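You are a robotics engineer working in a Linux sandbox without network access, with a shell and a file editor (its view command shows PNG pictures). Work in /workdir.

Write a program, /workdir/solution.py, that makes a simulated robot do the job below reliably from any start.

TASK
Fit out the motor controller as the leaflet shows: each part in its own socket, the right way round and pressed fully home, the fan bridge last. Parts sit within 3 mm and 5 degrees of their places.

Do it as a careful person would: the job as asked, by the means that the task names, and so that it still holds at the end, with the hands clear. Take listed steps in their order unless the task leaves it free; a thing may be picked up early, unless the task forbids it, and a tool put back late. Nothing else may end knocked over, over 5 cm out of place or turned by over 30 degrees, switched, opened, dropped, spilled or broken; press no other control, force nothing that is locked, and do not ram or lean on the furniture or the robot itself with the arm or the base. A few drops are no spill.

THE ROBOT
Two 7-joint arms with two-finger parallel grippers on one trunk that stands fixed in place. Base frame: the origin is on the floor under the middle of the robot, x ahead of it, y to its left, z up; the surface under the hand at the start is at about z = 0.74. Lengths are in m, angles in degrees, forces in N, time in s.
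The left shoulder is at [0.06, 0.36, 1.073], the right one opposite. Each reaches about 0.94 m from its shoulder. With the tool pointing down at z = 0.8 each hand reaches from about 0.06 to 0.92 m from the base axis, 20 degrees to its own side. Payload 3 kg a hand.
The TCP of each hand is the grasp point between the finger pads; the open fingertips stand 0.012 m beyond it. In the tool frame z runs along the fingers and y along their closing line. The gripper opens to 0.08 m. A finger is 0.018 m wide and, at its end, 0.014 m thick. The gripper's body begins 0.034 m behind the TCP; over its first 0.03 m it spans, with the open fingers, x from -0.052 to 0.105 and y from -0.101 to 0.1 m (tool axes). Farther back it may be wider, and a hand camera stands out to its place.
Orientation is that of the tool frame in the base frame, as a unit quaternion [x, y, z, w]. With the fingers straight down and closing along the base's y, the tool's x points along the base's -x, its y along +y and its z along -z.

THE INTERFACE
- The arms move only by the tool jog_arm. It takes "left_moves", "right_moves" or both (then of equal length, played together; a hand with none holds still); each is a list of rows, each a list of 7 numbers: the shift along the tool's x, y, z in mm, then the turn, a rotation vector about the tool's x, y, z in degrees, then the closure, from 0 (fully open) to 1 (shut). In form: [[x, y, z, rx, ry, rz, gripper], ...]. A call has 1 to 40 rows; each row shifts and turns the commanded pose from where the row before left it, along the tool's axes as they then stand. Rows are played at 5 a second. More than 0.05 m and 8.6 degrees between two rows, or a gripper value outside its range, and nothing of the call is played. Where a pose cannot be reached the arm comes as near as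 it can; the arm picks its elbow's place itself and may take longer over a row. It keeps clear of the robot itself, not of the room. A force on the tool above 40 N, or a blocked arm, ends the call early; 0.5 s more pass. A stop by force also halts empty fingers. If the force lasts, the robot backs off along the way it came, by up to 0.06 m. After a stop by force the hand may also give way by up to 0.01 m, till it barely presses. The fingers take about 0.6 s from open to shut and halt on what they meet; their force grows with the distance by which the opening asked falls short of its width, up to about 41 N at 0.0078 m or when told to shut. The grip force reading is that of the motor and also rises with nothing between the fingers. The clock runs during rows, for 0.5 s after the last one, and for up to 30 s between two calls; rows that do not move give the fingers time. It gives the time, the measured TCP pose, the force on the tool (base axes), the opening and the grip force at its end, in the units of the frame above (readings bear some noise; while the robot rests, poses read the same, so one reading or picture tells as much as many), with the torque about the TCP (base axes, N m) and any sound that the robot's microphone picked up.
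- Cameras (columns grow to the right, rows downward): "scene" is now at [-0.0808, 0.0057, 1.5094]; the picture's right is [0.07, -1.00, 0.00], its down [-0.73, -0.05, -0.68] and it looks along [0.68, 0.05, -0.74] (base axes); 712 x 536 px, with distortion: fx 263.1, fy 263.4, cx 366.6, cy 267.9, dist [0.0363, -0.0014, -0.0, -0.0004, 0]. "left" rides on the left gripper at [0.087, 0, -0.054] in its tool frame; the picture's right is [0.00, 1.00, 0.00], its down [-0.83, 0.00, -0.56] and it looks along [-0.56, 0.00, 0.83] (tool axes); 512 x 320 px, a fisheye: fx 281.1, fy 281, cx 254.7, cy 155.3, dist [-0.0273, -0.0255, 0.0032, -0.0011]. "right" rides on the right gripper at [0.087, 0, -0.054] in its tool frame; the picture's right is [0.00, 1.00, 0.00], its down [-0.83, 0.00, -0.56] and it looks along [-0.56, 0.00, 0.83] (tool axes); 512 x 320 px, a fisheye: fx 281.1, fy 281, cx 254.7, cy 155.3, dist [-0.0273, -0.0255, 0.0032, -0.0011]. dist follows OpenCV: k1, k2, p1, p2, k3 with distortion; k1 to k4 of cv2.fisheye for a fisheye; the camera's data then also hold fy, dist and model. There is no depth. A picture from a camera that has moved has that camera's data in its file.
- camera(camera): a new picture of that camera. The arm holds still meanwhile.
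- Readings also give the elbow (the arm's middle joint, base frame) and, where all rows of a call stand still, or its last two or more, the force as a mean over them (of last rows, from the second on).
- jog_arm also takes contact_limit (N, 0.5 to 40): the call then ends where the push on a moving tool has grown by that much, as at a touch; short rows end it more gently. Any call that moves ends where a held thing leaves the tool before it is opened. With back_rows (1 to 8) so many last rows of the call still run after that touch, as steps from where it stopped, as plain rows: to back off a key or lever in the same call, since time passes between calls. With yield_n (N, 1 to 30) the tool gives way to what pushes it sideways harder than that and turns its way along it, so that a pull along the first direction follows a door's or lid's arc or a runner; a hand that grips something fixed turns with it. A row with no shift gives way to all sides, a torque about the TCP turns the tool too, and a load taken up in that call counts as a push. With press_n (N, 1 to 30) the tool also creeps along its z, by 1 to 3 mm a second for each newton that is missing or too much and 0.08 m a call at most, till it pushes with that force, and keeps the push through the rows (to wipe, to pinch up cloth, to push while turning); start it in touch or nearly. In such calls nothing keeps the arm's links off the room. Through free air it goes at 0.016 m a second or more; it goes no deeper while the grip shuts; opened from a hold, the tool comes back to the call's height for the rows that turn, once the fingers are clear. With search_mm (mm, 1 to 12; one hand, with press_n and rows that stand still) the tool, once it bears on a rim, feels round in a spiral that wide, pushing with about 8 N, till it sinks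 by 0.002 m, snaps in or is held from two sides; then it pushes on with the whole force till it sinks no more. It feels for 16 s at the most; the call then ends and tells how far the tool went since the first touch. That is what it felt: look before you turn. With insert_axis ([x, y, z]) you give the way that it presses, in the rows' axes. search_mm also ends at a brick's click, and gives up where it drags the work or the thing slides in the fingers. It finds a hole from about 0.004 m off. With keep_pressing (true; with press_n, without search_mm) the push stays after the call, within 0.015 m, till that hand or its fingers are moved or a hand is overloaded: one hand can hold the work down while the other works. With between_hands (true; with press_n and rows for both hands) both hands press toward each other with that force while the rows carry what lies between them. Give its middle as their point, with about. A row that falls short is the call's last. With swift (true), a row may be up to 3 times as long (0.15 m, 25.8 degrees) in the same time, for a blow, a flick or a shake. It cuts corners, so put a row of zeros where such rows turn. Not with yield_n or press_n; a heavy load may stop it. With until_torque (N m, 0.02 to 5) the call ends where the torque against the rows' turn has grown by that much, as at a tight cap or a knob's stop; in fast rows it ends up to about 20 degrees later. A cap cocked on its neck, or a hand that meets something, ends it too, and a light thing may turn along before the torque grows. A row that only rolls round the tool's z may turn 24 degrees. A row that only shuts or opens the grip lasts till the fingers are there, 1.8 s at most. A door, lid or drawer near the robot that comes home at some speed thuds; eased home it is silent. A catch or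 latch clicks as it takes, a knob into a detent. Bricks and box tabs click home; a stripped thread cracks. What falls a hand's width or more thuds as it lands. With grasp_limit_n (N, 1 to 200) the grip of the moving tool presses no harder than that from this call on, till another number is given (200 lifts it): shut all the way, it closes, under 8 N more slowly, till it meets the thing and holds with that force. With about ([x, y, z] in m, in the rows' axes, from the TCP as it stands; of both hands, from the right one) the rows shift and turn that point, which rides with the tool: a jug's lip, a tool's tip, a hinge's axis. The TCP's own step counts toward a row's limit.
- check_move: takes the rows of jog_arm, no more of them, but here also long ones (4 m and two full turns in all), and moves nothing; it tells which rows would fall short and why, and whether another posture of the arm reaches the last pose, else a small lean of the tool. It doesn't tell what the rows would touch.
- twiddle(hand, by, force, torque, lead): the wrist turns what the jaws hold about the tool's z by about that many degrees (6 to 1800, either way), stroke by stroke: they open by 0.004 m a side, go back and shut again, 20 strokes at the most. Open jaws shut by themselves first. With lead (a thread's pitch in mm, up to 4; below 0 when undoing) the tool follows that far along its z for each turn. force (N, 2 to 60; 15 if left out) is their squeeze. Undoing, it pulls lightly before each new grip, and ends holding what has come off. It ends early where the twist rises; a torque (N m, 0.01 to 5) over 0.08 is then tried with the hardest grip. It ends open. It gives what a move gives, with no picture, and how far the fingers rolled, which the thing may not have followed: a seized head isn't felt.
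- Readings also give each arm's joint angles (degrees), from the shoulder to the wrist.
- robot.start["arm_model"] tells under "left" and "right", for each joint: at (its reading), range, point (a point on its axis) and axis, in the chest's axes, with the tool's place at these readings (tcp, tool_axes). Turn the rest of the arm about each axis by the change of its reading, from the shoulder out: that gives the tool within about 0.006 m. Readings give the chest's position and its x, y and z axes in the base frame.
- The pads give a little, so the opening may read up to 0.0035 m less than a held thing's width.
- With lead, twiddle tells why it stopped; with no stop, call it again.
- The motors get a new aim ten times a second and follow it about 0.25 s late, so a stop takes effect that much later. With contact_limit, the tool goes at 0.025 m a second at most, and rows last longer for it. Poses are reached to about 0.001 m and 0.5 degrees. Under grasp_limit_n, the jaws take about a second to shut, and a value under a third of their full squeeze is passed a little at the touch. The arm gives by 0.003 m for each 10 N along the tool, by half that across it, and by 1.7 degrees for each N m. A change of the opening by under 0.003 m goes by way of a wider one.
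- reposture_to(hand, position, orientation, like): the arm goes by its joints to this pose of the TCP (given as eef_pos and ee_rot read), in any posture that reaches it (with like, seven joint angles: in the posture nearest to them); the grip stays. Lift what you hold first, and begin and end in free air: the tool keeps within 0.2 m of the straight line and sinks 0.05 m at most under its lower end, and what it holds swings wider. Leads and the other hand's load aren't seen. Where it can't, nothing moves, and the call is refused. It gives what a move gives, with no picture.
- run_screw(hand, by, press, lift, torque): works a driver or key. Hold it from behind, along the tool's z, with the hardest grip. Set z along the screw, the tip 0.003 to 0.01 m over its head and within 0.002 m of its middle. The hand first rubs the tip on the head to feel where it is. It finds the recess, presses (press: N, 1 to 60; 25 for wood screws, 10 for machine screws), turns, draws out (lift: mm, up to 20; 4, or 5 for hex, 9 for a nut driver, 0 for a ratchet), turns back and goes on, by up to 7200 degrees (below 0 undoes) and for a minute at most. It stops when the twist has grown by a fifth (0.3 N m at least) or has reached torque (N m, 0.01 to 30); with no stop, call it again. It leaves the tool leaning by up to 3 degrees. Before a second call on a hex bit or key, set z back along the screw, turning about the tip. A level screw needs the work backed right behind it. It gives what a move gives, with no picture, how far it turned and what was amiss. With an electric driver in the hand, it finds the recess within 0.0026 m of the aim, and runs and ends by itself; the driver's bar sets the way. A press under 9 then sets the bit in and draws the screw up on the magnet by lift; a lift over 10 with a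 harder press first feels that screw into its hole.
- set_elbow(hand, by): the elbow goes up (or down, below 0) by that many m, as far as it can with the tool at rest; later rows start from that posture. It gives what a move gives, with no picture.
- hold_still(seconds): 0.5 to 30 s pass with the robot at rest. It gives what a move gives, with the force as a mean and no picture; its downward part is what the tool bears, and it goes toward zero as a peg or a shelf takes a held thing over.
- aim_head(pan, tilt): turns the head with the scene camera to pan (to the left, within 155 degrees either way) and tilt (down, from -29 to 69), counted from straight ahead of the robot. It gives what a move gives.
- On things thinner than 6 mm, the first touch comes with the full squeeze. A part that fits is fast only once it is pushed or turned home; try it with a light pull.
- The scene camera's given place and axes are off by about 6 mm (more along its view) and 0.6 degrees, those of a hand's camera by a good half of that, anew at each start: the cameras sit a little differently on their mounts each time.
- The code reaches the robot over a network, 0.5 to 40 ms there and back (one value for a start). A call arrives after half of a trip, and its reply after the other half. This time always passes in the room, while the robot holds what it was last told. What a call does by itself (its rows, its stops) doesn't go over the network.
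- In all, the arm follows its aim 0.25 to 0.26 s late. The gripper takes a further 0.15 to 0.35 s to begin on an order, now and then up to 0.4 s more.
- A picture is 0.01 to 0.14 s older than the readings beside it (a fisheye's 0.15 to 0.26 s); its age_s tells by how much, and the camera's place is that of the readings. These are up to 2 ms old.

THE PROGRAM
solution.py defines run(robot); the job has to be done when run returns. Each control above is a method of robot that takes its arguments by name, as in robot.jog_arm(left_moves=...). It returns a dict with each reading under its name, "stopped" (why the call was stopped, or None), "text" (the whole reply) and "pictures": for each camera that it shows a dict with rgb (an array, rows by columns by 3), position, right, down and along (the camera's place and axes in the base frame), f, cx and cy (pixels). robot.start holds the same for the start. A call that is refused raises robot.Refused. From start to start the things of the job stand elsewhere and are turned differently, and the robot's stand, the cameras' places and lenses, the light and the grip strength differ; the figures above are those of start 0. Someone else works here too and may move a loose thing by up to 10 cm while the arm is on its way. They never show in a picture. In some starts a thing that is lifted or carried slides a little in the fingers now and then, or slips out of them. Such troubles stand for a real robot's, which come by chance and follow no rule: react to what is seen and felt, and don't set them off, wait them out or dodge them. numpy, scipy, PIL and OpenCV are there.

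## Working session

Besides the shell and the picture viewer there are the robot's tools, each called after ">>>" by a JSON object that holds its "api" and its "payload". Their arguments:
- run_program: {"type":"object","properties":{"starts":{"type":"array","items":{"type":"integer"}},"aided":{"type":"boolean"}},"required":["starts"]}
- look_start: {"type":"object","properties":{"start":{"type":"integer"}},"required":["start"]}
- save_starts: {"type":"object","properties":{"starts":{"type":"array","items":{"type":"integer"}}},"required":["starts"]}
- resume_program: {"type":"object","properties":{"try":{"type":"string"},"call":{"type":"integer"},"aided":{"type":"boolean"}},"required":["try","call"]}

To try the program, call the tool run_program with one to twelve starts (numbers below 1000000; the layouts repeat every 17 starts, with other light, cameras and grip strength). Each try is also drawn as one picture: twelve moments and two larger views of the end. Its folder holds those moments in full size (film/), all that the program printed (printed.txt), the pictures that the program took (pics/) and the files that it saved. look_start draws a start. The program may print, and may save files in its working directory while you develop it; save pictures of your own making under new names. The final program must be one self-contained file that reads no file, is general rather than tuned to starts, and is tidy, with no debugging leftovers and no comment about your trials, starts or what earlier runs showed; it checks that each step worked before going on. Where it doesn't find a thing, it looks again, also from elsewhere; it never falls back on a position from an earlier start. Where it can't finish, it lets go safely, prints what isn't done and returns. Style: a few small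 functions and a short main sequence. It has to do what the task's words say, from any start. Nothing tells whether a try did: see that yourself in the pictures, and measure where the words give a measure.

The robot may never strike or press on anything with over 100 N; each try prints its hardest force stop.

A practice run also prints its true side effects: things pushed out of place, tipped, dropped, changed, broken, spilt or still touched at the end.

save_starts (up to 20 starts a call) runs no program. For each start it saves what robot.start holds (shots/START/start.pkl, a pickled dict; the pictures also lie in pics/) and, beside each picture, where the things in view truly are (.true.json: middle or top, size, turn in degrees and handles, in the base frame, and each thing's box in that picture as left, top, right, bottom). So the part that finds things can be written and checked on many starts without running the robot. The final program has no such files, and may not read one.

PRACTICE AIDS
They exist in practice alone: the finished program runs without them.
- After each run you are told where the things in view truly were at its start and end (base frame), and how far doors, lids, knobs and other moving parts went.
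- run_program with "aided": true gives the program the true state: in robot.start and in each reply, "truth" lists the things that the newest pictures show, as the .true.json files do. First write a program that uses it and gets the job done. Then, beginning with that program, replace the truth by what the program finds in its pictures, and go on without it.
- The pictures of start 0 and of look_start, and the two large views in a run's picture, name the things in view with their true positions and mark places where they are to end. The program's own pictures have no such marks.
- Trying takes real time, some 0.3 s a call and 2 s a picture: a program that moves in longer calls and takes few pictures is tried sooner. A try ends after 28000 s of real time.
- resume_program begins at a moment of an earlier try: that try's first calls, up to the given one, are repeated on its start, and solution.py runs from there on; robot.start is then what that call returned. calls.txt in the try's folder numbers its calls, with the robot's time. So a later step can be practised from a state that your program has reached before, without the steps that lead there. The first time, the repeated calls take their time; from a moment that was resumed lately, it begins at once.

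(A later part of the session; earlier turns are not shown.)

```bash
cd /workdir; cat src/i_handle.py src/j_main.py
```

```text
# ---------------------------------------------------------------- planning how to take a part

RELEASE = 2.5   # by how much each finger lets go at a socket
DETOUR = 14     # the cost of putting a part down and taking it up anew
# Where a part is tried in turn, from the middle of its socket; a little short, as the arm gives outward under load.
AIMS = [(0, -.6), (0, .6), (-1.2, -.6), (1.2, -.6), (0, -1.8)]


def effort(arm, tool):
    return arm.strain(tool) + .6 * (lean(tool) / 15) ** 2


def fitting(bench, part, choice):
    """Those of the grips in which the part can be put into its socket."""
    home = bench.home(part)
    upright = [grips for grips in choice if lean(home @ grips.turned) < 36]
    return clear_grips(upright, home, bench.known(but=part), RELEASE, 1)


def takings(bench, part):
    return [thinned(grips) for grips in fitting(bench, part, grips_from_above(part.shape, bench.home(part), 20))]


def taking_cost(taker, bench, part, give, take):
    onward = effort(taker, bench.home(part) @ take.pose)
    return (min(onward, 6 + lean(take.pose) / 5) if part.stands else onward) - 3 / (1 / give.merit + 1 / take.merit)


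def plans(arms, bench, part):
    """Ways to lift the part: straight to its socket, to the other hand, or only to a handier spot."""
    lifting, rough = (clear_grips(choice(part.shape, part.pose), part.pose, bench.known(but=part), SLACK, 0)
                      for choice in (grips_from_above, grabs))
    direct = [single(grips) for grips in fitting(bench, part, lifting) if grips.merits.max() > 4]
    pairs = [] if part.pose[2, 2] > .8 else itertools.product(map(thinned, lifting), takings(bench, part))
    pairs = [pair for giving, taking in pairs if (pair := best_pair(giving, taking, 3.2))]
    for arm in arms:
        onward = [(effort(arm, bench.home(part) @ grip.pose) - grip.merit, grip, 'fit') for grip in direct]
        onward += [(taking_cost(arm.other, bench, part, give, take), give, 'turn') for give, take in pairs]
        onward += [(DETOUR - grip.merit, grip, 'move') for grip in map(single, lifting + rough)]
        for cost, grip, purpose in onward:
            cost += 2.5 * sum(a is arm and gap(other.pose, grip.pose)[1] < 10 for a, other in part.tried)
            cost += effort(arm, part.pose @ grip.pose) + norm(arm.pose[:3, 3] - part.pose[:3, 3]) / 400
            yield cost, arm, grip, purpose


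def choose(arms, bench, part):
    """The best plan that an arm can reach, or None."""
    checked = collections.defaultdict(list)
    for arm, grip, purpose in cheapest(plans(arms, bench, part)):
        alike = checked[arm, purpose]
        if len(alike) < 10 and all(gap(other.pose, grip.pose)[1] > 1 for other in alike):
            alike.append(grip)
            park(arm.other, bench)
            stops = [part.pose, bench.home(part)] if purpose == 'fit' else [part.pose]
            if can_visit(arm, bench, *(stop @ grip.pose for stop in stops)):
                return arm, grip, purpose


def stations(bench, part, grips):
    """Poses of the part above the mat at which both arms can hold it in these grips, each with its cost."""
    apart = sum(arm.sign * grip.pose[:3, 2] for arm, grip in grips.items())
    facing = frame(turn=Rotation.align_vectors([(0, -1, 0)], [apart])[0].as_rotvec(degrees=True))
    for roll, ahead in itertools.product(range(0, 360, 15), (0, 60, 120)):
        pose = turn(y=roll) @ facing
        pose = at(pose, bench.board[:3, 3] * (1, 0, 1) + (ahead - 130, 0, 170) - pose[:3, :3] @ part.middle)
        leans = np.array([lean(pose @ grip.pose) for grip in grips.values()])
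        if leans.max() < 100:
            room = np.array([arm.posture(pose @ grip.pose)[1] for arm, grip in grips.items()])
            if room.min() > 8:
                yield ahead / 60 + ((leans / 45) ** 2).sum() + ((np.maximum(35 - room, 0) / 12) ** 2).sum(), pose


def meeting(giver, bench):
    """The other hand's grip, those like it, and a station for passing the part over."""
    taker, part, options = giver.other, giver.part, []
    pairs = [(best_pair(as_held(giver.grip), grips), grips) for grips in takings(bench, part)]
    pairs = [(taking_cost(taker, bench, part, *pair), pair[1], grips) for pair, grips in pairs if pair]
    for cost, take, grips in sorted(pairs, key=lambda entry: entry[0])[:3]:
        places = stations(bench, part, {giver: giver.grip, taker: take})
        options += [(cost + more, take, grips, station) for more, station in places]
    if not options:
        raise Mishap('the other hand cannot take it over')
    return cheapest(options)[0]


def free_spots(arm, bench):
    """Tool poses that stand the held part on a free spot of the mat, the roomiest and handiest first."""
    part, grip, options = arm.part, arm.grip, []
    side = min(SIDES, key=lambda side: lean(side @ grip.pose))
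    places = [(x, y, MAT) for x in range(-240, 241, 20) for y in range(int(part.radius) - 185, -99, 15)]
    first = apply(bench.board, places[0])
    shifts, scene = apply(bench.board, places) - first, bench.known(but=part).above(first[2] + 3)
    for yaw in range(-180, 180, 45):
        pose = part.resting(bench.board @ turn(z=yaw) @ side, first)
        rooms = clearance(part.shape.placed(pose), scene, shifts, 30)
        free = clearance(hand(grip.width, SLACK + 3).placed(pose @ grip.pose), scene, shifts, 3) > 2
        for k in np.flatnonzero(free & (rooms > 5)):
            tool = shift(*shifts[k]) @ pose @ grip.pose
            options.append((arm.strain(tool) + (places[k][0] / 120) ** 2 + abs(yaw) / 90 - rooms[k] / 5, tool))
    return cheapest(options)


# ---------------------------------------------------------------- handling a part

def before(part, grip, more=0):
    """The tool's pose on the part when drawn back till the fingertips are clear of it."""
    return grip.pose @ shift(z=apply(inv(grip.pose), part.shape.points)[:, 2].min() - FINGERTIP - 6 - more)


def let_go(arm, slack=SLACK):
    """Opens the fingers a little and draws back along them."""
    arm.part = None
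    arm.jaws(arm.width + 2 * slack)
    arm.move(arm.pose @ shift(z=-45))


def close_on(arm, part, grip, squeeze=SQUEEZE, deeper=0):
    """Slides the fingers over the part and shuts them; gives the grip as it then is."""
    target, start = part.pose @ grip.pose, part.pose @ before(part, grip)
    if abs(arm.width - arm.opening) > 2:
        arm.jaws(arm.opening)
    if arm.feel(start, stride=4):
        arm.settle(start, 1, axes=2)
        if arm.feel(target):
            arm.settle(target, .8)
            if deeper:
                arm.feel(target @ shift(z=deeper), 3, stride=1)
    x, y, z, _, pitch, _ = twist(inv(target) @ arm.pose)
    if norm((x, y)) > 3 or z < -2:
        raise Mishap('a finger met something')
    arm.jaws(0, squeeze)
    if arm.width < 2 or grip.merit > 0 and abs(arm.width + .4 - grip.width) > 1.6:
        let_go(arm)
        raise Mishap('the fingers missed it')
    return Grip(grip.pose @ frame((x, 0, z), (0, pitch, 0)), arm.width + .4, grip.merit)


def pick(arm, bench, part, grip, squeeze):
    """Takes hold of a part where it lies; of a flat one with the fingertips down on the ground."""
    part.tried.append((arm, grip))
    arm.opening = grip.width + 2 * SLACK
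    height = np.ptp(apply(part.pose, part.shape.points)[:, 2])
    travel(arm, bench, part.pose @ before(part, grip, max(32 - height, 0)))
    arm.grip, arm.part = close_on(arm, part, grip, squeeze, deeper=4 * (height < 7)), part
    arm.snapped = False


def seen_in_hand(arm, views):
    return refine(views, [arm.part.shape], arm.part.pose, (2, .3, 2, .5, 8, .5), axes=arm.pose, doubt=.5)[0]


def inspect(arm, slant=0):
    """Measures with both cameras how the part sits between the fingers; a slant up to this is let pass."""
    part, seen = arm.part, seen_in_hand(arm, [arm.view(), arm.other.view()])
    part.pose = shift(*apply(seen - part.pose, part.top)) @ part.pose if gap(seen, part.pose)[1] < slant else seen
    arm.grip = arm.grip._replace(pose=inv(part.pose) @ arm.pose)


def slippage(arm, view):
    """How far the part has moved in the fingers, across the line of sight."""
    expected, seen = (apply(pose, arm.part.shape.points) for pose in (arm.part.pose, seen_in_hand(arm, [view])))
    pixels = norm(view.pixels(seen) - view.pixels(expected), axis=1).mean()
    return pixels * norm(expected.mean(0) - view.pose[:3, 3]) / view.lens[0]


def hand_over(giver, bench):
    """Passes the part to the other hand, which takes it by its top."""
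    taker, part = giver.other, giver.part
    take, grips, station = meeting(giver, bench)
    travel(giver, bench, giver.upright(part.centre(station)))
    giver.swing(station @ giver.grip.pose)
    taker.swing(station @ before(part, take, 110))
    taker.opening = 60
    taker.move(part.pose @ before(part, take, 20), wait=3)
    inspect(giver, slant=6)
    pair = best_pair(as_held(giver.grip), grips)
    if not pair:
        raise Mishap('there is no room on it for the other hand')
    taker.opening = take.width + 2 * SLACK
    taker.grip, taker.part = close_on(taker, part, pair[1]), part
    let_go(giver)
    giver.jaws(60)
    inspect(taker)
    giver.move(giver.pose @ shift(z=-85))
    giver.swing(giver.rest)
    straighten(taker, bench)
    return taker


def set_down(arm, bench):
    """Stands the part on a free spot of the mat, or failing that right under the hand."""
    with contextlib.suppress(Mishap):
        reachable = (tool for tool in free_spots(arm, bench)[:100:4] if can_visit(arm, bench, tool))
        travel(arm, bench, shift(z=10) @ next(reachable, arm.pose))
    if arm.part:
        arm.feel(at(arm.pose, (*arm.pose[:2, 3], TABLE_TOP)), 3)
        let_go(arm)


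def offset(arm, bench):
    """Where the held part is, from its place."""
    return (arm.part.pose - bench.home(arm.part))[:3, 3]


def line_up(arm, bench, aside):
    """Brings the part's pins just over the socket."""
    part, arm.snapped = arm.part, False
    travel(arm, bench, shift(z=35) @ bench.home(part) @ arm.grip.pose, wait=2)
    view = arm.view()
    if slippage(arm, view) > 2:
        raise Mishap('it has slid in the fingers')
    if not bench.shows(view.past(part.shape.placed(part.pose)), bench.board):
        check_board(arm, bench)
        travel(arm, bench, shift(z=35) @ bench.home(part) @ arm.grip.pose)
    arm.aim(bench.home(part) @ shift(*aside, 30) @ arm.grip.pose)
    if not arm.feel(shift(z=part.rim + 3 - 30) @ arm.pose, 6, stride=4) and offset(arm, bench)[2] > part.rim + 3:
        raise Mishap('something is in the way')


def work_home(arm, bench):
    """Slides a part that is caught off the middle of its socket to there, bearing on it all the while."""
    for _ in range(3):
        if not arm.snapped and bench.holds(arm.part, 8):
            aside = offset(arm, bench)[:2]
            arm.feel(shift(*-aside * (1 + 1.5 / norm(aside)), -2) @ arm.pose, 22, stride=.3)
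            arm.feel(shift(z=-20) @ arm.pose, 24, stride=1.5)


def comes_free(arm, bench):
    """Lifts the held part gently off the board; one that is caught there is worked home instead."""
    if arm.feel(shift(z=max(arm.part.rim + 3 - offset(arm, bench)[2], 3)) @ arm.pose, 6, stride=1):
        return True
    work_home(arm, bench)
    return False


def press(arm, bench, force):
    """Presses the part in; False if it missed the socket and has been lifted off again."""
    arm.feel(shift(z=-12 - offset(arm, bench)[2]) @ arm.pose, force, stride=1)
    if offset(arm, bench)[2] < arm.part.rim - 3:
        arm.feel(shift(z=-20) @ arm.pose, 20 if arm.snapped else 26, stride=1.5)
    return arm.snapped or not comes_free(arm, bench)


def insert(arm, bench):
    """Tries the part where its socket is seen, then a little to each side."""
    for force in (14, 18):
        for aside in AIMS:
            line_up(arm, bench, aside)
            if press(arm, bench, force):
                return
        check_board(arm, bench)
    raise Mishap('it does not go into its socket')


def seated(arm, bench, part):
    """Looks from where the hand is whether the part sits at its place."""
    arm.opening = 80
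    arm.move(shift(z=10) @ arm.pose, wait=2)
    return match(part, [Evidence(arm.view(), bench.known(but=part))], bench.home(part))[1] > .2


def tamp(arm, bench, part):
    """Presses on a part that stands in its socket with the shut fingertips; True if it is then all the way down."""
    tool = arm.upright(apply(bench.home(part), part.top + (0, 0, FINGERTIP)))
    arm.jaws(0)
    travel(arm, bench, shift(z=part.rim + 6) @ tool)
    arm.feel(shift(z=-20) @ tool, 24)
    height = (arm.pose - tool)[2, 3]
    arm.move(shift(z=40) @ tool)
    return abs(height) < 1.5


# ---------------------------------------------------------------- the job

def attempt(bench, part, arm, grip, purpose):
    """One go at a loose part; True if it is then home."""
    pick(arm, bench, part, grip, {'fit': SQUEEZE, 'turn': SQUEEZE * .6, 'move': part.radius / 3}[purpose])
    if not bench.bears(part.pose) or comes_free(arm, bench):
        if purpose == 'turn':
            arm = hand_over(arm, bench)
        if purpose == 'move' or not can_visit(arm, bench, bench.home(part) @ arm.grip.pose):
            set_down(arm, bench)
            return False
        insert(arm, bench)
    let_go(arm, RELEASE)
    if not arm.snapped:
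        check_board(arm, bench)
    return arm.snapped and seated(arm, bench, part)


def recover(arms, bench):
    """Gets both hands empty and into free air, and makes sure of the board."""
    for arm in sorted(arms, key=lambda arm: arm.part is not None):
        with contextlib.suppress(Mishap):
            if not arm.part and gap(arm.pose, arm.rest)[0] > 30:
                arm.move(arm.pose @ shift(z=-50))
        with contextlib.suppress(Mishap):
            straighten(arm, bench)
            if arm.part:
                set_down(arm, bench)
    check_board(nearest(arms, bench.board[:3, 3]), bench)


def fit(arms, bench, part):
    """Brings one part from wherever it lies into its socket, if it can."""
    for count in range(8):
        try:
            if count == 3:
                take_stock(arms, bench)
            if part.fitted or not locate(arms, bench, part):
                return
            if bench.holds(part):
                part.fitted = tamp(nearest(arms, part.pose[:3, 3]), bench, part)
            elif plan := choose(arms, bench, part):
                part.fitted = attempt(bench, part, *plan)
            else:
                print(f'No hand can get at the {part.name} for now.')
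                return
            if part.fitted:
                part.pose = bench.home(part)
                return
        except Mishap as mishap:
            print(f'Trying again with the {part.name}: {mishap}')
            recover(arms, bench)


def run(robot):
    arms = left, right = Arm(robot, 'left'), Arm(robot, 'right')
    left.other, right.other = right, left
    bench = find_bench(arms)
    if bench is None:
        print('Nothing is fitted: the controller board was not found.')
        return
    calibrate(arms, bench)
    take_stock(arms, bench)
    *parts, bridge = bench.parts
    for part in 2 * parts:
        fit(arms, bench, part)
    if all(part.fitted for part in parts):
        fit(arms, bench, bridge)
    for arm in arms:
        with contextlib.suppress(Mishap):
            park(arm, bench)
    missing = [part.name for part in bench.parts if not part.fitted]
    print('Not fitted: ' + ', '.join(missing) if missing else 'All parts are fitted.')
```

```bash
cd /workdir; cat src/b_models.py src/c_view.py src/d_find.py
```

```text
# ---------------------------------------------------------------- what the things look like

# A material, the two ends of a range of its hue (log red / green, log blue / green), the width of that range,
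# and its least and greatest log brightness, in a picture that is balanced to give the mat MAT_RGB.
COLOURS = [
    ('mat', (-.29, .185), (-.26, .17), .05, 4.2, 5.3), ('table', (-.23, -.01), (-.19, .01), .05, 4, 5),
    ('pcb', (-1.05, -.42), (-.12, 0), .07, 3.6, 5.4), ('black', (-.1, .1), (-.04, .07), .08, 2, 4.55),
    ('black', (-.3, .2), (-.2, .05), .13, 2, 3.85), ('metal', (-.12, .05), (-.06, .2), .1, 4.3, 6),
    ('white', (-.06, -.02), (-.06, .07), .07, 4.7, 6), ('grey', (-.16, .13), (-.09, .1), .06, 4.2, 5.5),
    ('purple', (.1, .35), (.42, .95), .16, 3.5, 5.2), ('blue', (-1.1, .7), (-.35, .52), .17, 3.4, 5.3),
    ('green', (-1.25, -.66), (-.55, -.34), .12, 3.3, 5.3), ('orange', (.4, -.4), (.58, -1.1), .16, 3.3, 5.3),
    ('red', (.6, 0), (1.8, -.15), .22, 3.3, 5.4), ('yellow', (.02, -.4), (.1, -2.2), .15, 3.8, 5.8)]
PAINT = {name: k for k, name in enumerate([*dict.fromkeys(entry[0] for entry in COLOURS), 'pins', 'other'])}
MAT_RGB = np.array([90, 120, 145])

# Parts stand on the tips of their pins at z = 0; their front, which faces the robot once fitted, is -y.
DRIVER = join([
    block('pins', (.7, 18.4), (0, 6), (-6.35, 6.35)), block('black', (2.5, 20.3), (6, 8.5), (-6.35, 6.35)),
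    block('purple', (15.6, 24.5), (8.5, 10.2), ys=[-1.1]), block('yellow', (6.7, 5.8), (10.2, 14.5), ys=[-9.6]),
    block('metal', (11, 14), (10.2, 12.4), ys=[2.3]), block('metal', (1.2, 14), (12.4, 24), row(5, 2.45), [2.3])])
PROCESSOR = join([
    block('pins', (36.2, .7), (0, 6), ys=(-7.62, 7.62)), block('black', (38.1, 2.5), (6, 8.5), ys=(-7.62, 7.62)),
    block('blue', (46, 18.5), (8.5, 10.1)), block('black', (19.5, 12), (10.1, 12.8), [1.8]),
    block('metal', (8, 7.8), (10.1, 13.8), [-20.5]), block('red', (4.5, 3.7), (10.1, 12.3), [17.3])])
RELAY = join([
    block('metal', (6.1, .8), (0, 9), ys=[-7.2]), block('metal', (.8, 4.4), (0, 9), (-4.25, 4.25), [6.3]),
    block('black', (15.3, 22.5), (9, 33.8)), block('white', (14, 4.5), (33.8, 33.9), ys=[-8.6])])
BRIDGE = join([
    block('orange', (4.8, 13.6), (0, 8), (-58, 58)), block('orange', (10.2, 24.2), (8, 30.5), (-58, 58)),
    block('orange', (126, 42), (30.5, 33.4)), block('black', (40, 40), (33.4, 43.6))])


# Sockets stand on the circuit board, z = 0.
DRIVER_SOCKET = block('black', (3.65, 21.4), (0, 8.5), (-6.35, 6.35)) + block('yellow', (8.2, 4.4), (0, .1), ys=[-16.7])
PROCESSOR_SOCKET = block('black', (39.1, 3.6), (0, 8.5), ys=(-7.62, 7.62))
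RELAY_SOCKET = join([
    block('white', (18.4, 25.4), (0, 10.2)), block('black', (7.5, 1.9), (10.2, 10.3), ys=[-7]),
    block('black', (1.9, 5.5), (10.2, 10.3), (-4.25, 4.25), [6.1]), block('white', (14.5, 3.2), (0, .1), ys=[-15.7])])
BRIDGE_SOCKET = block('orange', (10.1, 19.3), (0, 8.6), (-58, 58)) + block('other', (5.9, 14.8), (8.6, 8.7), (-58, 58))


def plug(colour, poles):
    shape = join([
        block(colour, (5 * poles - 3, 6.9), (0, 8.2), taper=2), block(colour, (5 * poles, 12.1), (8.2, 23.8)),
        block('black', (3, 4.5), (23.8, 23.9), row(poles, 5.1), [1.4]),
        block('metal', (3, .3), (16.5, 19.5), row(poles, 5.1), [-6.2])])
    socket = block(colour, (5 * poles + 4, 11.6), (0, 9)) + block('other', (5 * poles - 2.2, 7.4), (9, 9.1), taper=2)
    return shape, socket, colour


def fuse(colour):
    shape = join([block('metal', (5.2, .7), (0, 6.5), (-4.65, 4.65)), block(colour, (18.5, 3.7), (6.5, 17)),
                  block(colour, (19.1, 4.9), (17, 19))])
    return shape, block('black', (21.9, 6.9), (0, 9)) + block(colour, (28.7, 13.3), (0, .1)), colour


# The order of the leaflet: name, shape, socket, main colour, and the place of the pin tips when pressed home.
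ASSEMBLY = [
    ('driver X', DRIVER, DRIVER_SOCKET, 'purple', -76, 4, 2.5),
    ('driver Y', DRIVER, DRIVER_SOCKET, 'purple', -42, 4, 2.5),
    ('driver Z', DRIVER, DRIVER_SOCKET, 'purple', -8, 4, 2.5),
    ('processor', PROCESSOR, PROCESSOR_SOCKET, 'blue', -55, -44, 2.5),
    ('red fuse', *fuse('red'), 40, -43, 2.5),
    ('yellow fuse', *fuse('yellow'), 84, -43, 2.5),
    ('brake relay', RELAY, RELAY_SOCKET, 'black', 52, 6, 2),
    ('claw relay', RELAY, RELAY_SOCKET, 'black', 88, 6, 2),
    ('green plug', *plug('green', 4), -76, 52, 1.3),
    ('grey plug', *plug('grey', 4), -42, 52, 1.3),
    ('blue plug', *plug('blue', 4), -8, 52, 1.3),
    ('orange plug', *plug('orange', 3), 86, 52, 1.3),
    ('fan bridge', BRIDGE, BRIDGE_SOCKET, 'orange', -42, 4, 1.5)]

# The board's axes: x to the robot's right, y away from it, z = 0 on top of the circuit board.
MAT, TABLE = -15.5, -25.5
TABLE_TOP = 740     # above the floor
BASE = join([
    block('table', (1100, 540), (TABLE - 20, TABLE), ys=[30]),
    block('mat', (720, 300), (TABLE, MAT), ys=[-50]), block('other', (125, 18), (MAT, MAT + .1), [-283], [-180]),
    block('other', (240, 148), (MAT, -9)), block('pcb', (224, 132), (-9, 0)),
    block('other', (10, 10), (0, 12.5), (30, 45), [55]), block('black', (12, 12), (0, 1.5), [-2], [-44]),
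    block('black', (20, 26), (MAT, -7), row(3, 60, -230), [40]),
    block('black', (26, 13), (MAT, -7), row(3, 60, -230), [-35]),
    block('black', (7.5, 22), (MAT, -7), (-290, -240), [-115]), block('black', (43, 23), (MAT, -7), [-180], [-115]),
    block('black', (16, 23), (MAT, -5), (170, 230), [40]), block('black', (20, 13.5), (MAT, -7), [290], [40]),
    block('black', (128, 22), (MAT, -7), [235], [-70])])
LEAFLET = Shape(np.array([[(x, y * depth + 96, z) for x in (-210, 210) for y in (-1, 1)
                           for depth, z in ((97, 0), (8, 265))]], float), np.array([PAINT['other']]))

# ---------------------------------------------------------------- pictures

NOISE = 12      # grey levels by which a painted model may differ from a picture
TRUST = .1      # neighbouring pixels err together, so each counts for less than one reading


@functools.lru_cache(8)
def fisheye_rays(lens, size, fine):
    """Unit rays of a picture, with fine x fine staggered samples to a pixel."""
    fx, fy, cx, cy, *dist = lens
    v, u = np.mgrid[:size[0] * fine, :size[1] * fine]
    x = ((u + (v % fine + .5) / fine) / fine - .5 - cx) / fx
    y = ((v + (u % fine + .5) / fine) / fine - .5 - cy) / fy
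    angle = radius = np.hypot(x, y) + 1e-9
    for _ in range(8):
        angle = radius / np.polyval([*dist[::-1], 1], angle ** 2)
    return np.stack([np.sin(angle) * x / radius, np.sin(angle) * y / radius, np.cos(angle)]).astype(np.float32)


def camera_pose(picture):
    return from_axes(picture['position'], [picture['right'], picture['down'], picture['along']])


class View:
    """A picture of a hand camera, with the means to draw shapes into it."""

    def __init__(self, picture, pose, gain, fingers):
        self.rgb = np.float32(picture['rgb'] * gain)
        self.size = self.rgb.shape[:2]
        self.lens = (picture['f'], picture['fy'], picture['cx'], picture['cy'], *picture['dist'])
        self.pose = pose
        self.whole = (0, 0, self.size[1], self.size[0])
        self.fingers = cv2.dilate(self.draw(fingers, self.whole)[1], np.ones((3, 3)))
        self.fingers[self.rays(self.whole)[2] < .53] = 1

    def past(self, shape):
        """The same view, less what the shape hides."""
        view = copy.copy(self)
        view.fingers = np.maximum(self.fingers, cv2.dilate(self.draw(shape, self.whole)[1], np.ones((9, 9))))
        return view

    def hue(self):
        rgb = smooth(self.rgb, .7) + 6
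        return np.log(rgb[..., ::2] / rgb[..., 1:2])

    def likeness(self):
        """Per material and pixel: how well the colour suits it, from 0 to 1."""
        light = np.log(smooth(self.rgb, .7).mean(-1) + 6)
        maps = np.zeros((len(PAINT), *self.size), np.float32)
        maps[[PAINT['pins'], PAINT['other']]] = .35
        for name, start, end, width, dark, bright in COLOURS:
            line, hue = np.float32(np.subtract(end, start)), self.hue - np.float32(start)
            off = hue - np.clip(hue @ line / (line @ line), 0, 1)[..., None] * line
            off = (off ** 2).sum(-1) / width ** 2 + ((light - np.clip(light, dark, bright)) / .15) ** 2
            maps[PAINT[name]] = np.maximum(maps[PAINT[name]], 1 / (1 + off ** 2))
        return maps

    def paint(self, shape, box):
        """Per pixel: the material seen (or -1) and its nearness."""
        face, near = self.draw(shape, box)
        return np.where(face < 0, -1, shape.paint[face // 6]), near

    def rays(self, box, fine=1):
        u0, v0, u1, v1 = np.multiply(box, fine)
        return fisheye_rays(self.lens, self.size, fine)[:, v0:v1, u0:u1]

    def pixels(self, points):
        fx, fy, cx, cy, *dist = self.lens
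        local = (points - self.pose[:3, 3]) @ self.pose[:3, :3]
        radius = np.hypot(local[..., 0], local[..., 1]) + 1e-9
        angle = np.minimum(np.arctan2(radius, local[..., 2]), 1.5)
        scale = angle * np.polyval([*dist[::-1], 1], angle ** 2) / radius
        return local[..., :2] * scale[..., None] * (fx, fy) + (cx, cy)

    def ground(self, u, v, height):
        """Where the rays of these pixels meet a level plane."""
        ray = np.moveaxis(self.rays(self.whole)[:, v, u], 0, -1) @ self.pose[:3, :3].T
        return self.pose[:3, 3] + ray * (height - self.pose[2, 3]) / np.minimum(ray[..., 2:], -1e-3)

    def box(self, points, margin):
        uv = self.pixels(points)
        corners = np.r_[np.floor(uv.min(0) - margin), np.ceil(uv.max(0) + margin)]
        return tuple(np.clip(corners, 0, self.whole[2:] * 2).astype(int))

    def draw(self, shape, box, fine=1):
        """Per sample: the face seen (6 * block + side, or -1) and its nearness (1 / distance)."""
        rays = self.rays(box, fine)
        face, near = np.full(rays.shape[1:], -1, np.int16), np.zeros(rays.shape[1:], np.float32)
        normal, offset = shape.placed(inv(self.pose)).planes()
        uv = (self.pixels(shape.corners) + .5 - box[:2]) * fine
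        span = np.ptp(uv, axis=1).max(1, keepdims=True)
        margin = 2 + span ** 2 / (500 * fine)
        starts, ends = (np.maximum(e, 0).astype(int) for e in (uv.min(1) - margin, uv.max(1) + margin))
        for k, (start, end) in enumerate(zip(starts, ends)):
            window = np.s_[start[1]:end[1], start[0]:end[0]]
            front = offset[k] < 0
            if near[window].size and front.any():
                meet = np.tensordot(np.float32(normal[k] / offset[k][:, None]), rays[(slice(None), *window)], 1)
                entry = meet[front].min(0)
                hit = (entry > meet[~front].max(0)) & (entry > near[window])
                near[window][hit] = entry[hit]
                face[window][hit] = 6 * k + np.flatnonzero(front)[meet[front][:, hit].argmin(0)]
        return face, near


def cut(image, box):
    return image[box[1]:box[3], box[0]:box[2]]


def smooth(image, sigma):
    return cv2.GaussianBlur(image, (0, 0), sigma).reshape(image.shape) if sigma else image


def slope(image):
    return np.stack(np.gradient(image, axis=(1, 0)), -1)


def background(image, cover, blur):
    """The picture as it would look behind the covered pixels."""
    outside = np.dstack([image, np.ones_like(cover)]) * (np.float32(cover < .03) + 1e-6)
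    spread = smooth(outside, 1.5 + blur) + .01 * cv2.blur(outside, (21 + 10 * int(blur),) * 2)
    return spread[..., :3] / spread[..., 3:]


def repaint(view, shape, box, blur=0):
    """Paints the shape over the background, each kind of face in the colour that suits the picture best.

    Per pixel: what is left over, the slope of the paint, and the shape's nearness (0 off it, -1 if hidden)."""
    image = smooth(cut(view.rgb, box), blur)
    fine = 3 if image.size < 15000 and not blur else 2
    face, near = view.draw(shape, box, fine)
    label = np.where(face < 0, -1, 6 * shape.paint[face // 6] + face % 6)
    share = np.dstack([cv2.resize(np.float32(label == k), image.shape[1::-1], interpolation=cv2.INTER_AREA)
                       for k in [-2, *np.flatnonzero(np.bincount(label[label >= 0]))]])
    share = smooth(share, np.hypot(.7, blur))
    cover = share.sum(-1, keepdims=True)
    near = cv2.dilate(near[::fine, ::fine], np.ones((5 + 2 * int(2 * blur),) * 2))
    near[cv2.dilate(cut(view.fingers, box), np.ones((1 + 2 * int(blur),) * 2)) > .97 * near] = -1
    back = background(image, cover, blur)
    wanted, basis = image - (1 - cover) * back, share[near > 0]
    mean = (basis.T @ image[near > 0] + 1) / (basis.sum(0)[:, None] + .01)
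    colours = np.linalg.solve(basis.T @ basis + .3 * np.eye(len(mean)), basis.T @ wanted[near > 0] + .3 * mean)
    paint = share @ np.float32(colours)
    return (wanted - paint) / NOISE, (slope(paint) - back[..., None] * slope(cover)) / NOISE, near


def misfit(view, shape, box):
    if min(box[2] - box[0], box[3] - box[1]) < 12:
        return 0
    error, _, _ = repaint(view, shape, box)
    return np.log1p((error ** 2).mean(-1))[cut(view.fingers, box) == 0].sum()


def compare(view, shape, pose, blur):
    """The normal equations for a step of the pose, in its own axes, that suits the view better."""
    shape = shape.placed(pose)
    box = view.box(shape.points, 6 + 2 * blur)
    if min(box[2] - box[0], box[3] - box[1]) < 12:
        return np.zeros((6, 7))
    error, edge, near = repaint(view, shape, box, blur)
    used = (near > 0) & (abs(edge).sum((2, 3)) > .02)
    error, edge = error[used], edge[used]
    points = apply(view.pose, view.rays(box)[:, used].T / near[used][:, None])
    local = apply(inv(pose), points)
    flow = np.stack([view.pixels(points + .1 * axis) - view.pixels(points) for axis in pose[:3, :3].T], -1) / .1
    pull = -edge @ flow
    jacobian = np.concatenate([pull, np.radians(np.cross(local[:, None], pull))], -1).reshape(-1, 6)
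    trusted = TRUST * jacobian / np.repeat(1 + (error ** 2).mean(1), 3)[:, None]
    return trusted.T @ np.c_[jacobian, error.ravel()]


def refine(views, shapes, start, spread, axes=np.eye(4), blurs=(2, 2, 1, 1, 1, 0, 0, 0, 0), doubt=0):
    """The pose at which the shapes match the views best, and how firmly the views fix it.

    The spread tells how far it may lie from the start, along and about the given axes,
    and the doubt how far each camera may be from where it is thought to be."""
    pose, doubt = start, np.diag([doubt ** 2] * 3 + [0] * 3)
    axes = np.kron(np.eye(2), axes[:3, :3].T @ pose[:3, :3])
    prior = axes.T @ np.diag(1 / np.square(spread)) @ axes
    for blur in blurs:
        equations = [sum(compare(view, shape, pose, blur) for shape in shapes) for view in views]
        equations = sum(np.linalg.solve(np.eye(6) + each[:, :6] @ doubt, each) for each in equations)
        firm, pull = equations[:, :6], equations[:, 6]
        step = np.linalg.solve(1.2 * firm + prior, pull + prior @ twist(inv(pose) @ start))
        step /= max(1, norm(step[:3]) / 3, norm(step[3:]) / 6)
        pose = pose @ frame(step[:3], step[3:])
    return pose, firm


# ---------------------------------------------------------------- recognising parts

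SIDES = [turn(), turn(180), turn(90), turn(-90), turn(0, 90), turn(0, -90)]
LYING = (8, 8, 4, 8, 8, 20)     # how far a part may be from a first guess of its pose


class Part:
    def __init__(self, name, shape, socket, colour, x, y, depth):
        self.name, self.shape, self.socket, self.colour = name, shape, socket.placed(shift(x, y)), PAINT[colour]
        self.seat = shift(x, y, depth)                  # its place on the board when pressed home
        self.rim = socket.points[:, 2].max() - depth    # how far above that place it meets the socket
        self.middle = (shape.points.min(0) + shape.points.max(0)) / 2
        self.top = shape.points.max(0) * (0, 0, 1)
        self.radius = norm(shape.points - self.middle, axis=1).max()
        self.stands = np.ptp(shape.points[shape.points[:, 2] == 0, 1]) > 5      # upright, on its own
        self.pose = None                                # where it was last seen
        self.tried, self.fitted = [], False             # the grips in which it has been picked up

    def centre(self, pose):
        return apply(pose, self.middle)

    def resting(self, turned, spot):
        """Its pose when it lies like this on the surface at the spot."""
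        pose = at(turned, spot - turned[:3, :3] @ self.middle)
        return shift(z=spot[2] - apply(pose, self.shape.points)[:, 2].min()) @ pose

    def levelled(self, pose, spot):
        """The pose put flat on the surface at the spot, if it is all but there."""
        side = max(SIDES, key=lambda side: (pose @ inv(side))[2, 2])
        flat = self.resting(turn(z=twist(pose @ inv(side))[5]) @ side, spot)
        return flat if norm(apply(flat - pose, self.shape.points), axis=1).max() < 3 else pose


class Evidence:
    """What a view shows over and above the things that are known to be there."""

    def __init__(self, view, known):
        self.view = view
        paint, near = view.paint(known, view.whole)
        expected = np.take_along_axis(view.likeness, paint[None] % len(PAINT), 0)[0]
        self.gain = (view.likeness - expected) * (view.fingers < near + 1e-9)
        self.near = np.maximum(near, view.fingers)

    def slide(self, shape, reach):
        """Shifts the drawn shape to where it explains most; gives that amount and the shift in pixels."""
        outer = self.view.box(shape.points, reach)
        inner = self.view.box(shape.points, 0)
        if min(inner[2] - inner[0], inner[3] - inner[1]) < 4:
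            return 0, np.zeros(2)
        paint, _ = self.view.paint(shape, inner)
        total = sum(cv2.matchTemplate(cut(self.gain[k], outer), np.float32(paint == k), cv2.TM_CCORR)
                    for k in np.unique(shape.paint))
        _, amount, _, corner = cv2.minMaxLoc(total)
        return amount, np.add(corner, outer[:2]) - inner[:2]

    def judge(self, shape, colour):
        """How much the shape explains, less what is left of its colour around it; and its area in view."""
        box = self.view.box(shape.points, 6)
        paint, near = self.view.paint(shape, box)
        seen = near > .985 * cut(self.near, box)
        if not seen.any():
            return np.zeros(2)
        gain = self.gain[:, box[1]:box[3], box[0]:box[2]]
        rim = cv2.dilate(np.uint8(paint >= 0), np.ones((9, 9))) > cv2.dilate(np.uint8(paint >= 0), np.ones((3, 3)))
        explained = np.take_along_axis(gain, paint[None] % len(PAINT), 0)[0][seen].sum()
        return np.array([explained - gain[colour][rim].clip(0).sum(), seen.sum()])


def match(part, evidence, pose):
    """How well the part at this pose explains the views: in all, and from 0 to 1."""
    amount, area = sum(e.judge(part.shape.placed(pose), part.colour) for e in evidence)
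    return amount, amount / max(area, 50)


def best_of(part, evidence, poses):
    """The pose that accounts best for both the colours and the edges in the views."""
    points = np.vstack([apply(pose, part.shape.points) for pose in poses])
    return max(poses, key=lambda pose: match(part, evidence, pose)[0] - sum(
        misfit(e.view, part.shape.placed(pose), e.view.box(points, 6)) for e in evidence))


def triangulate(views, point, shifts):
    """The step that shifts the point by these pixels in the views, at about the same height."""
    rates = [(v.pixels(point + np.eye(3)) - v.pixels(point)).T for v in views] + [[(0, 0, .3)]]
    return np.linalg.lstsq(np.vstack(rates), np.r_[np.ravel(shifts), 0], rcond=None)[0]


def guesses(part, evidence, spot, side):
    """Rough poses of a part that lies on this side near the spot, at well different yaws, the likeliest first."""
    views, options = [e.view for e in evidence], []
    reach = [int((4 + .6 * part.radius) * v.lens[0] / norm(v.pose[:3, 3] - spot)) for v in views]
    for yaw in range(0, 360, 15):
        pose = part.resting(turn(z=yaw) @ side, spot)
        amounts, shifts = zip(*(e.slide(part.shape.placed(pose), r) for e, r in zip(evidence, reach)))
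        options.append((-sum(amounts), frame(triangulate(views, part.centre(pose), shifts)) @ pose))
    poses = cheapest(options)
    while poses:
        yield poses[0]
        poses = [pose for pose in poses if gap(pose, poses[0])[1] > 50]


def recognise(part, evidence, spot, sides=SIDES, tries=3):
    """The best pose of a part that lies near the spot, and how well it matches."""
    views = [e.view for e in evidence]
    poses = [refine(views, [part.shape], pose, LYING, blurs=(2, 2, 1, 1, 0))[0]
             for side in sides for pose in itertools.islice(guesses(part, evidence, spot, side), tries)]
    best, _ = refine(views, [part.shape], best_of(part, evidence, poses), LYING, blurs=(0, 0, 0))
    return best, match(part, evidence, best)[1]


def sharpness(view, points):
    """How well a view shows these points; 0 where it does not."""
    uv = np.float32(view.pixels(points))
    free = cv2.erode(np.float32(view.fingers == 0), np.ones((15, 15)), borderValue=0)
    return cv2.remap(free, uv, None, cv2.INTER_NEAREST) * (250 / norm(points - view.pose[:3, 3], axis=-1)) ** 6


def mosaic(views, images, points):
    """The images of several views, laid onto a grid of points."""
    weights = [sharpness(view, points) for view in views]
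    layers = [cv2.remap(image, np.float32(view.pixels(points)), None, cv2.INTER_LINEAR)
              for view, image in zip(views, images)]
    return np.float32(sum(w * layer for w, layer in zip(weights, layers)) / (sum(weights) + 1e-4))


def peaks(image, size, count=4):
    image = smooth(image, size)
    rows, columns = np.nonzero((image == cv2.dilate(image, np.ones((9, 9)))) & (image > max(.015, .3 * image.max())))
    return sorted(zip(rows, columns), key=lambda peak: -image[peak])[:count]
```

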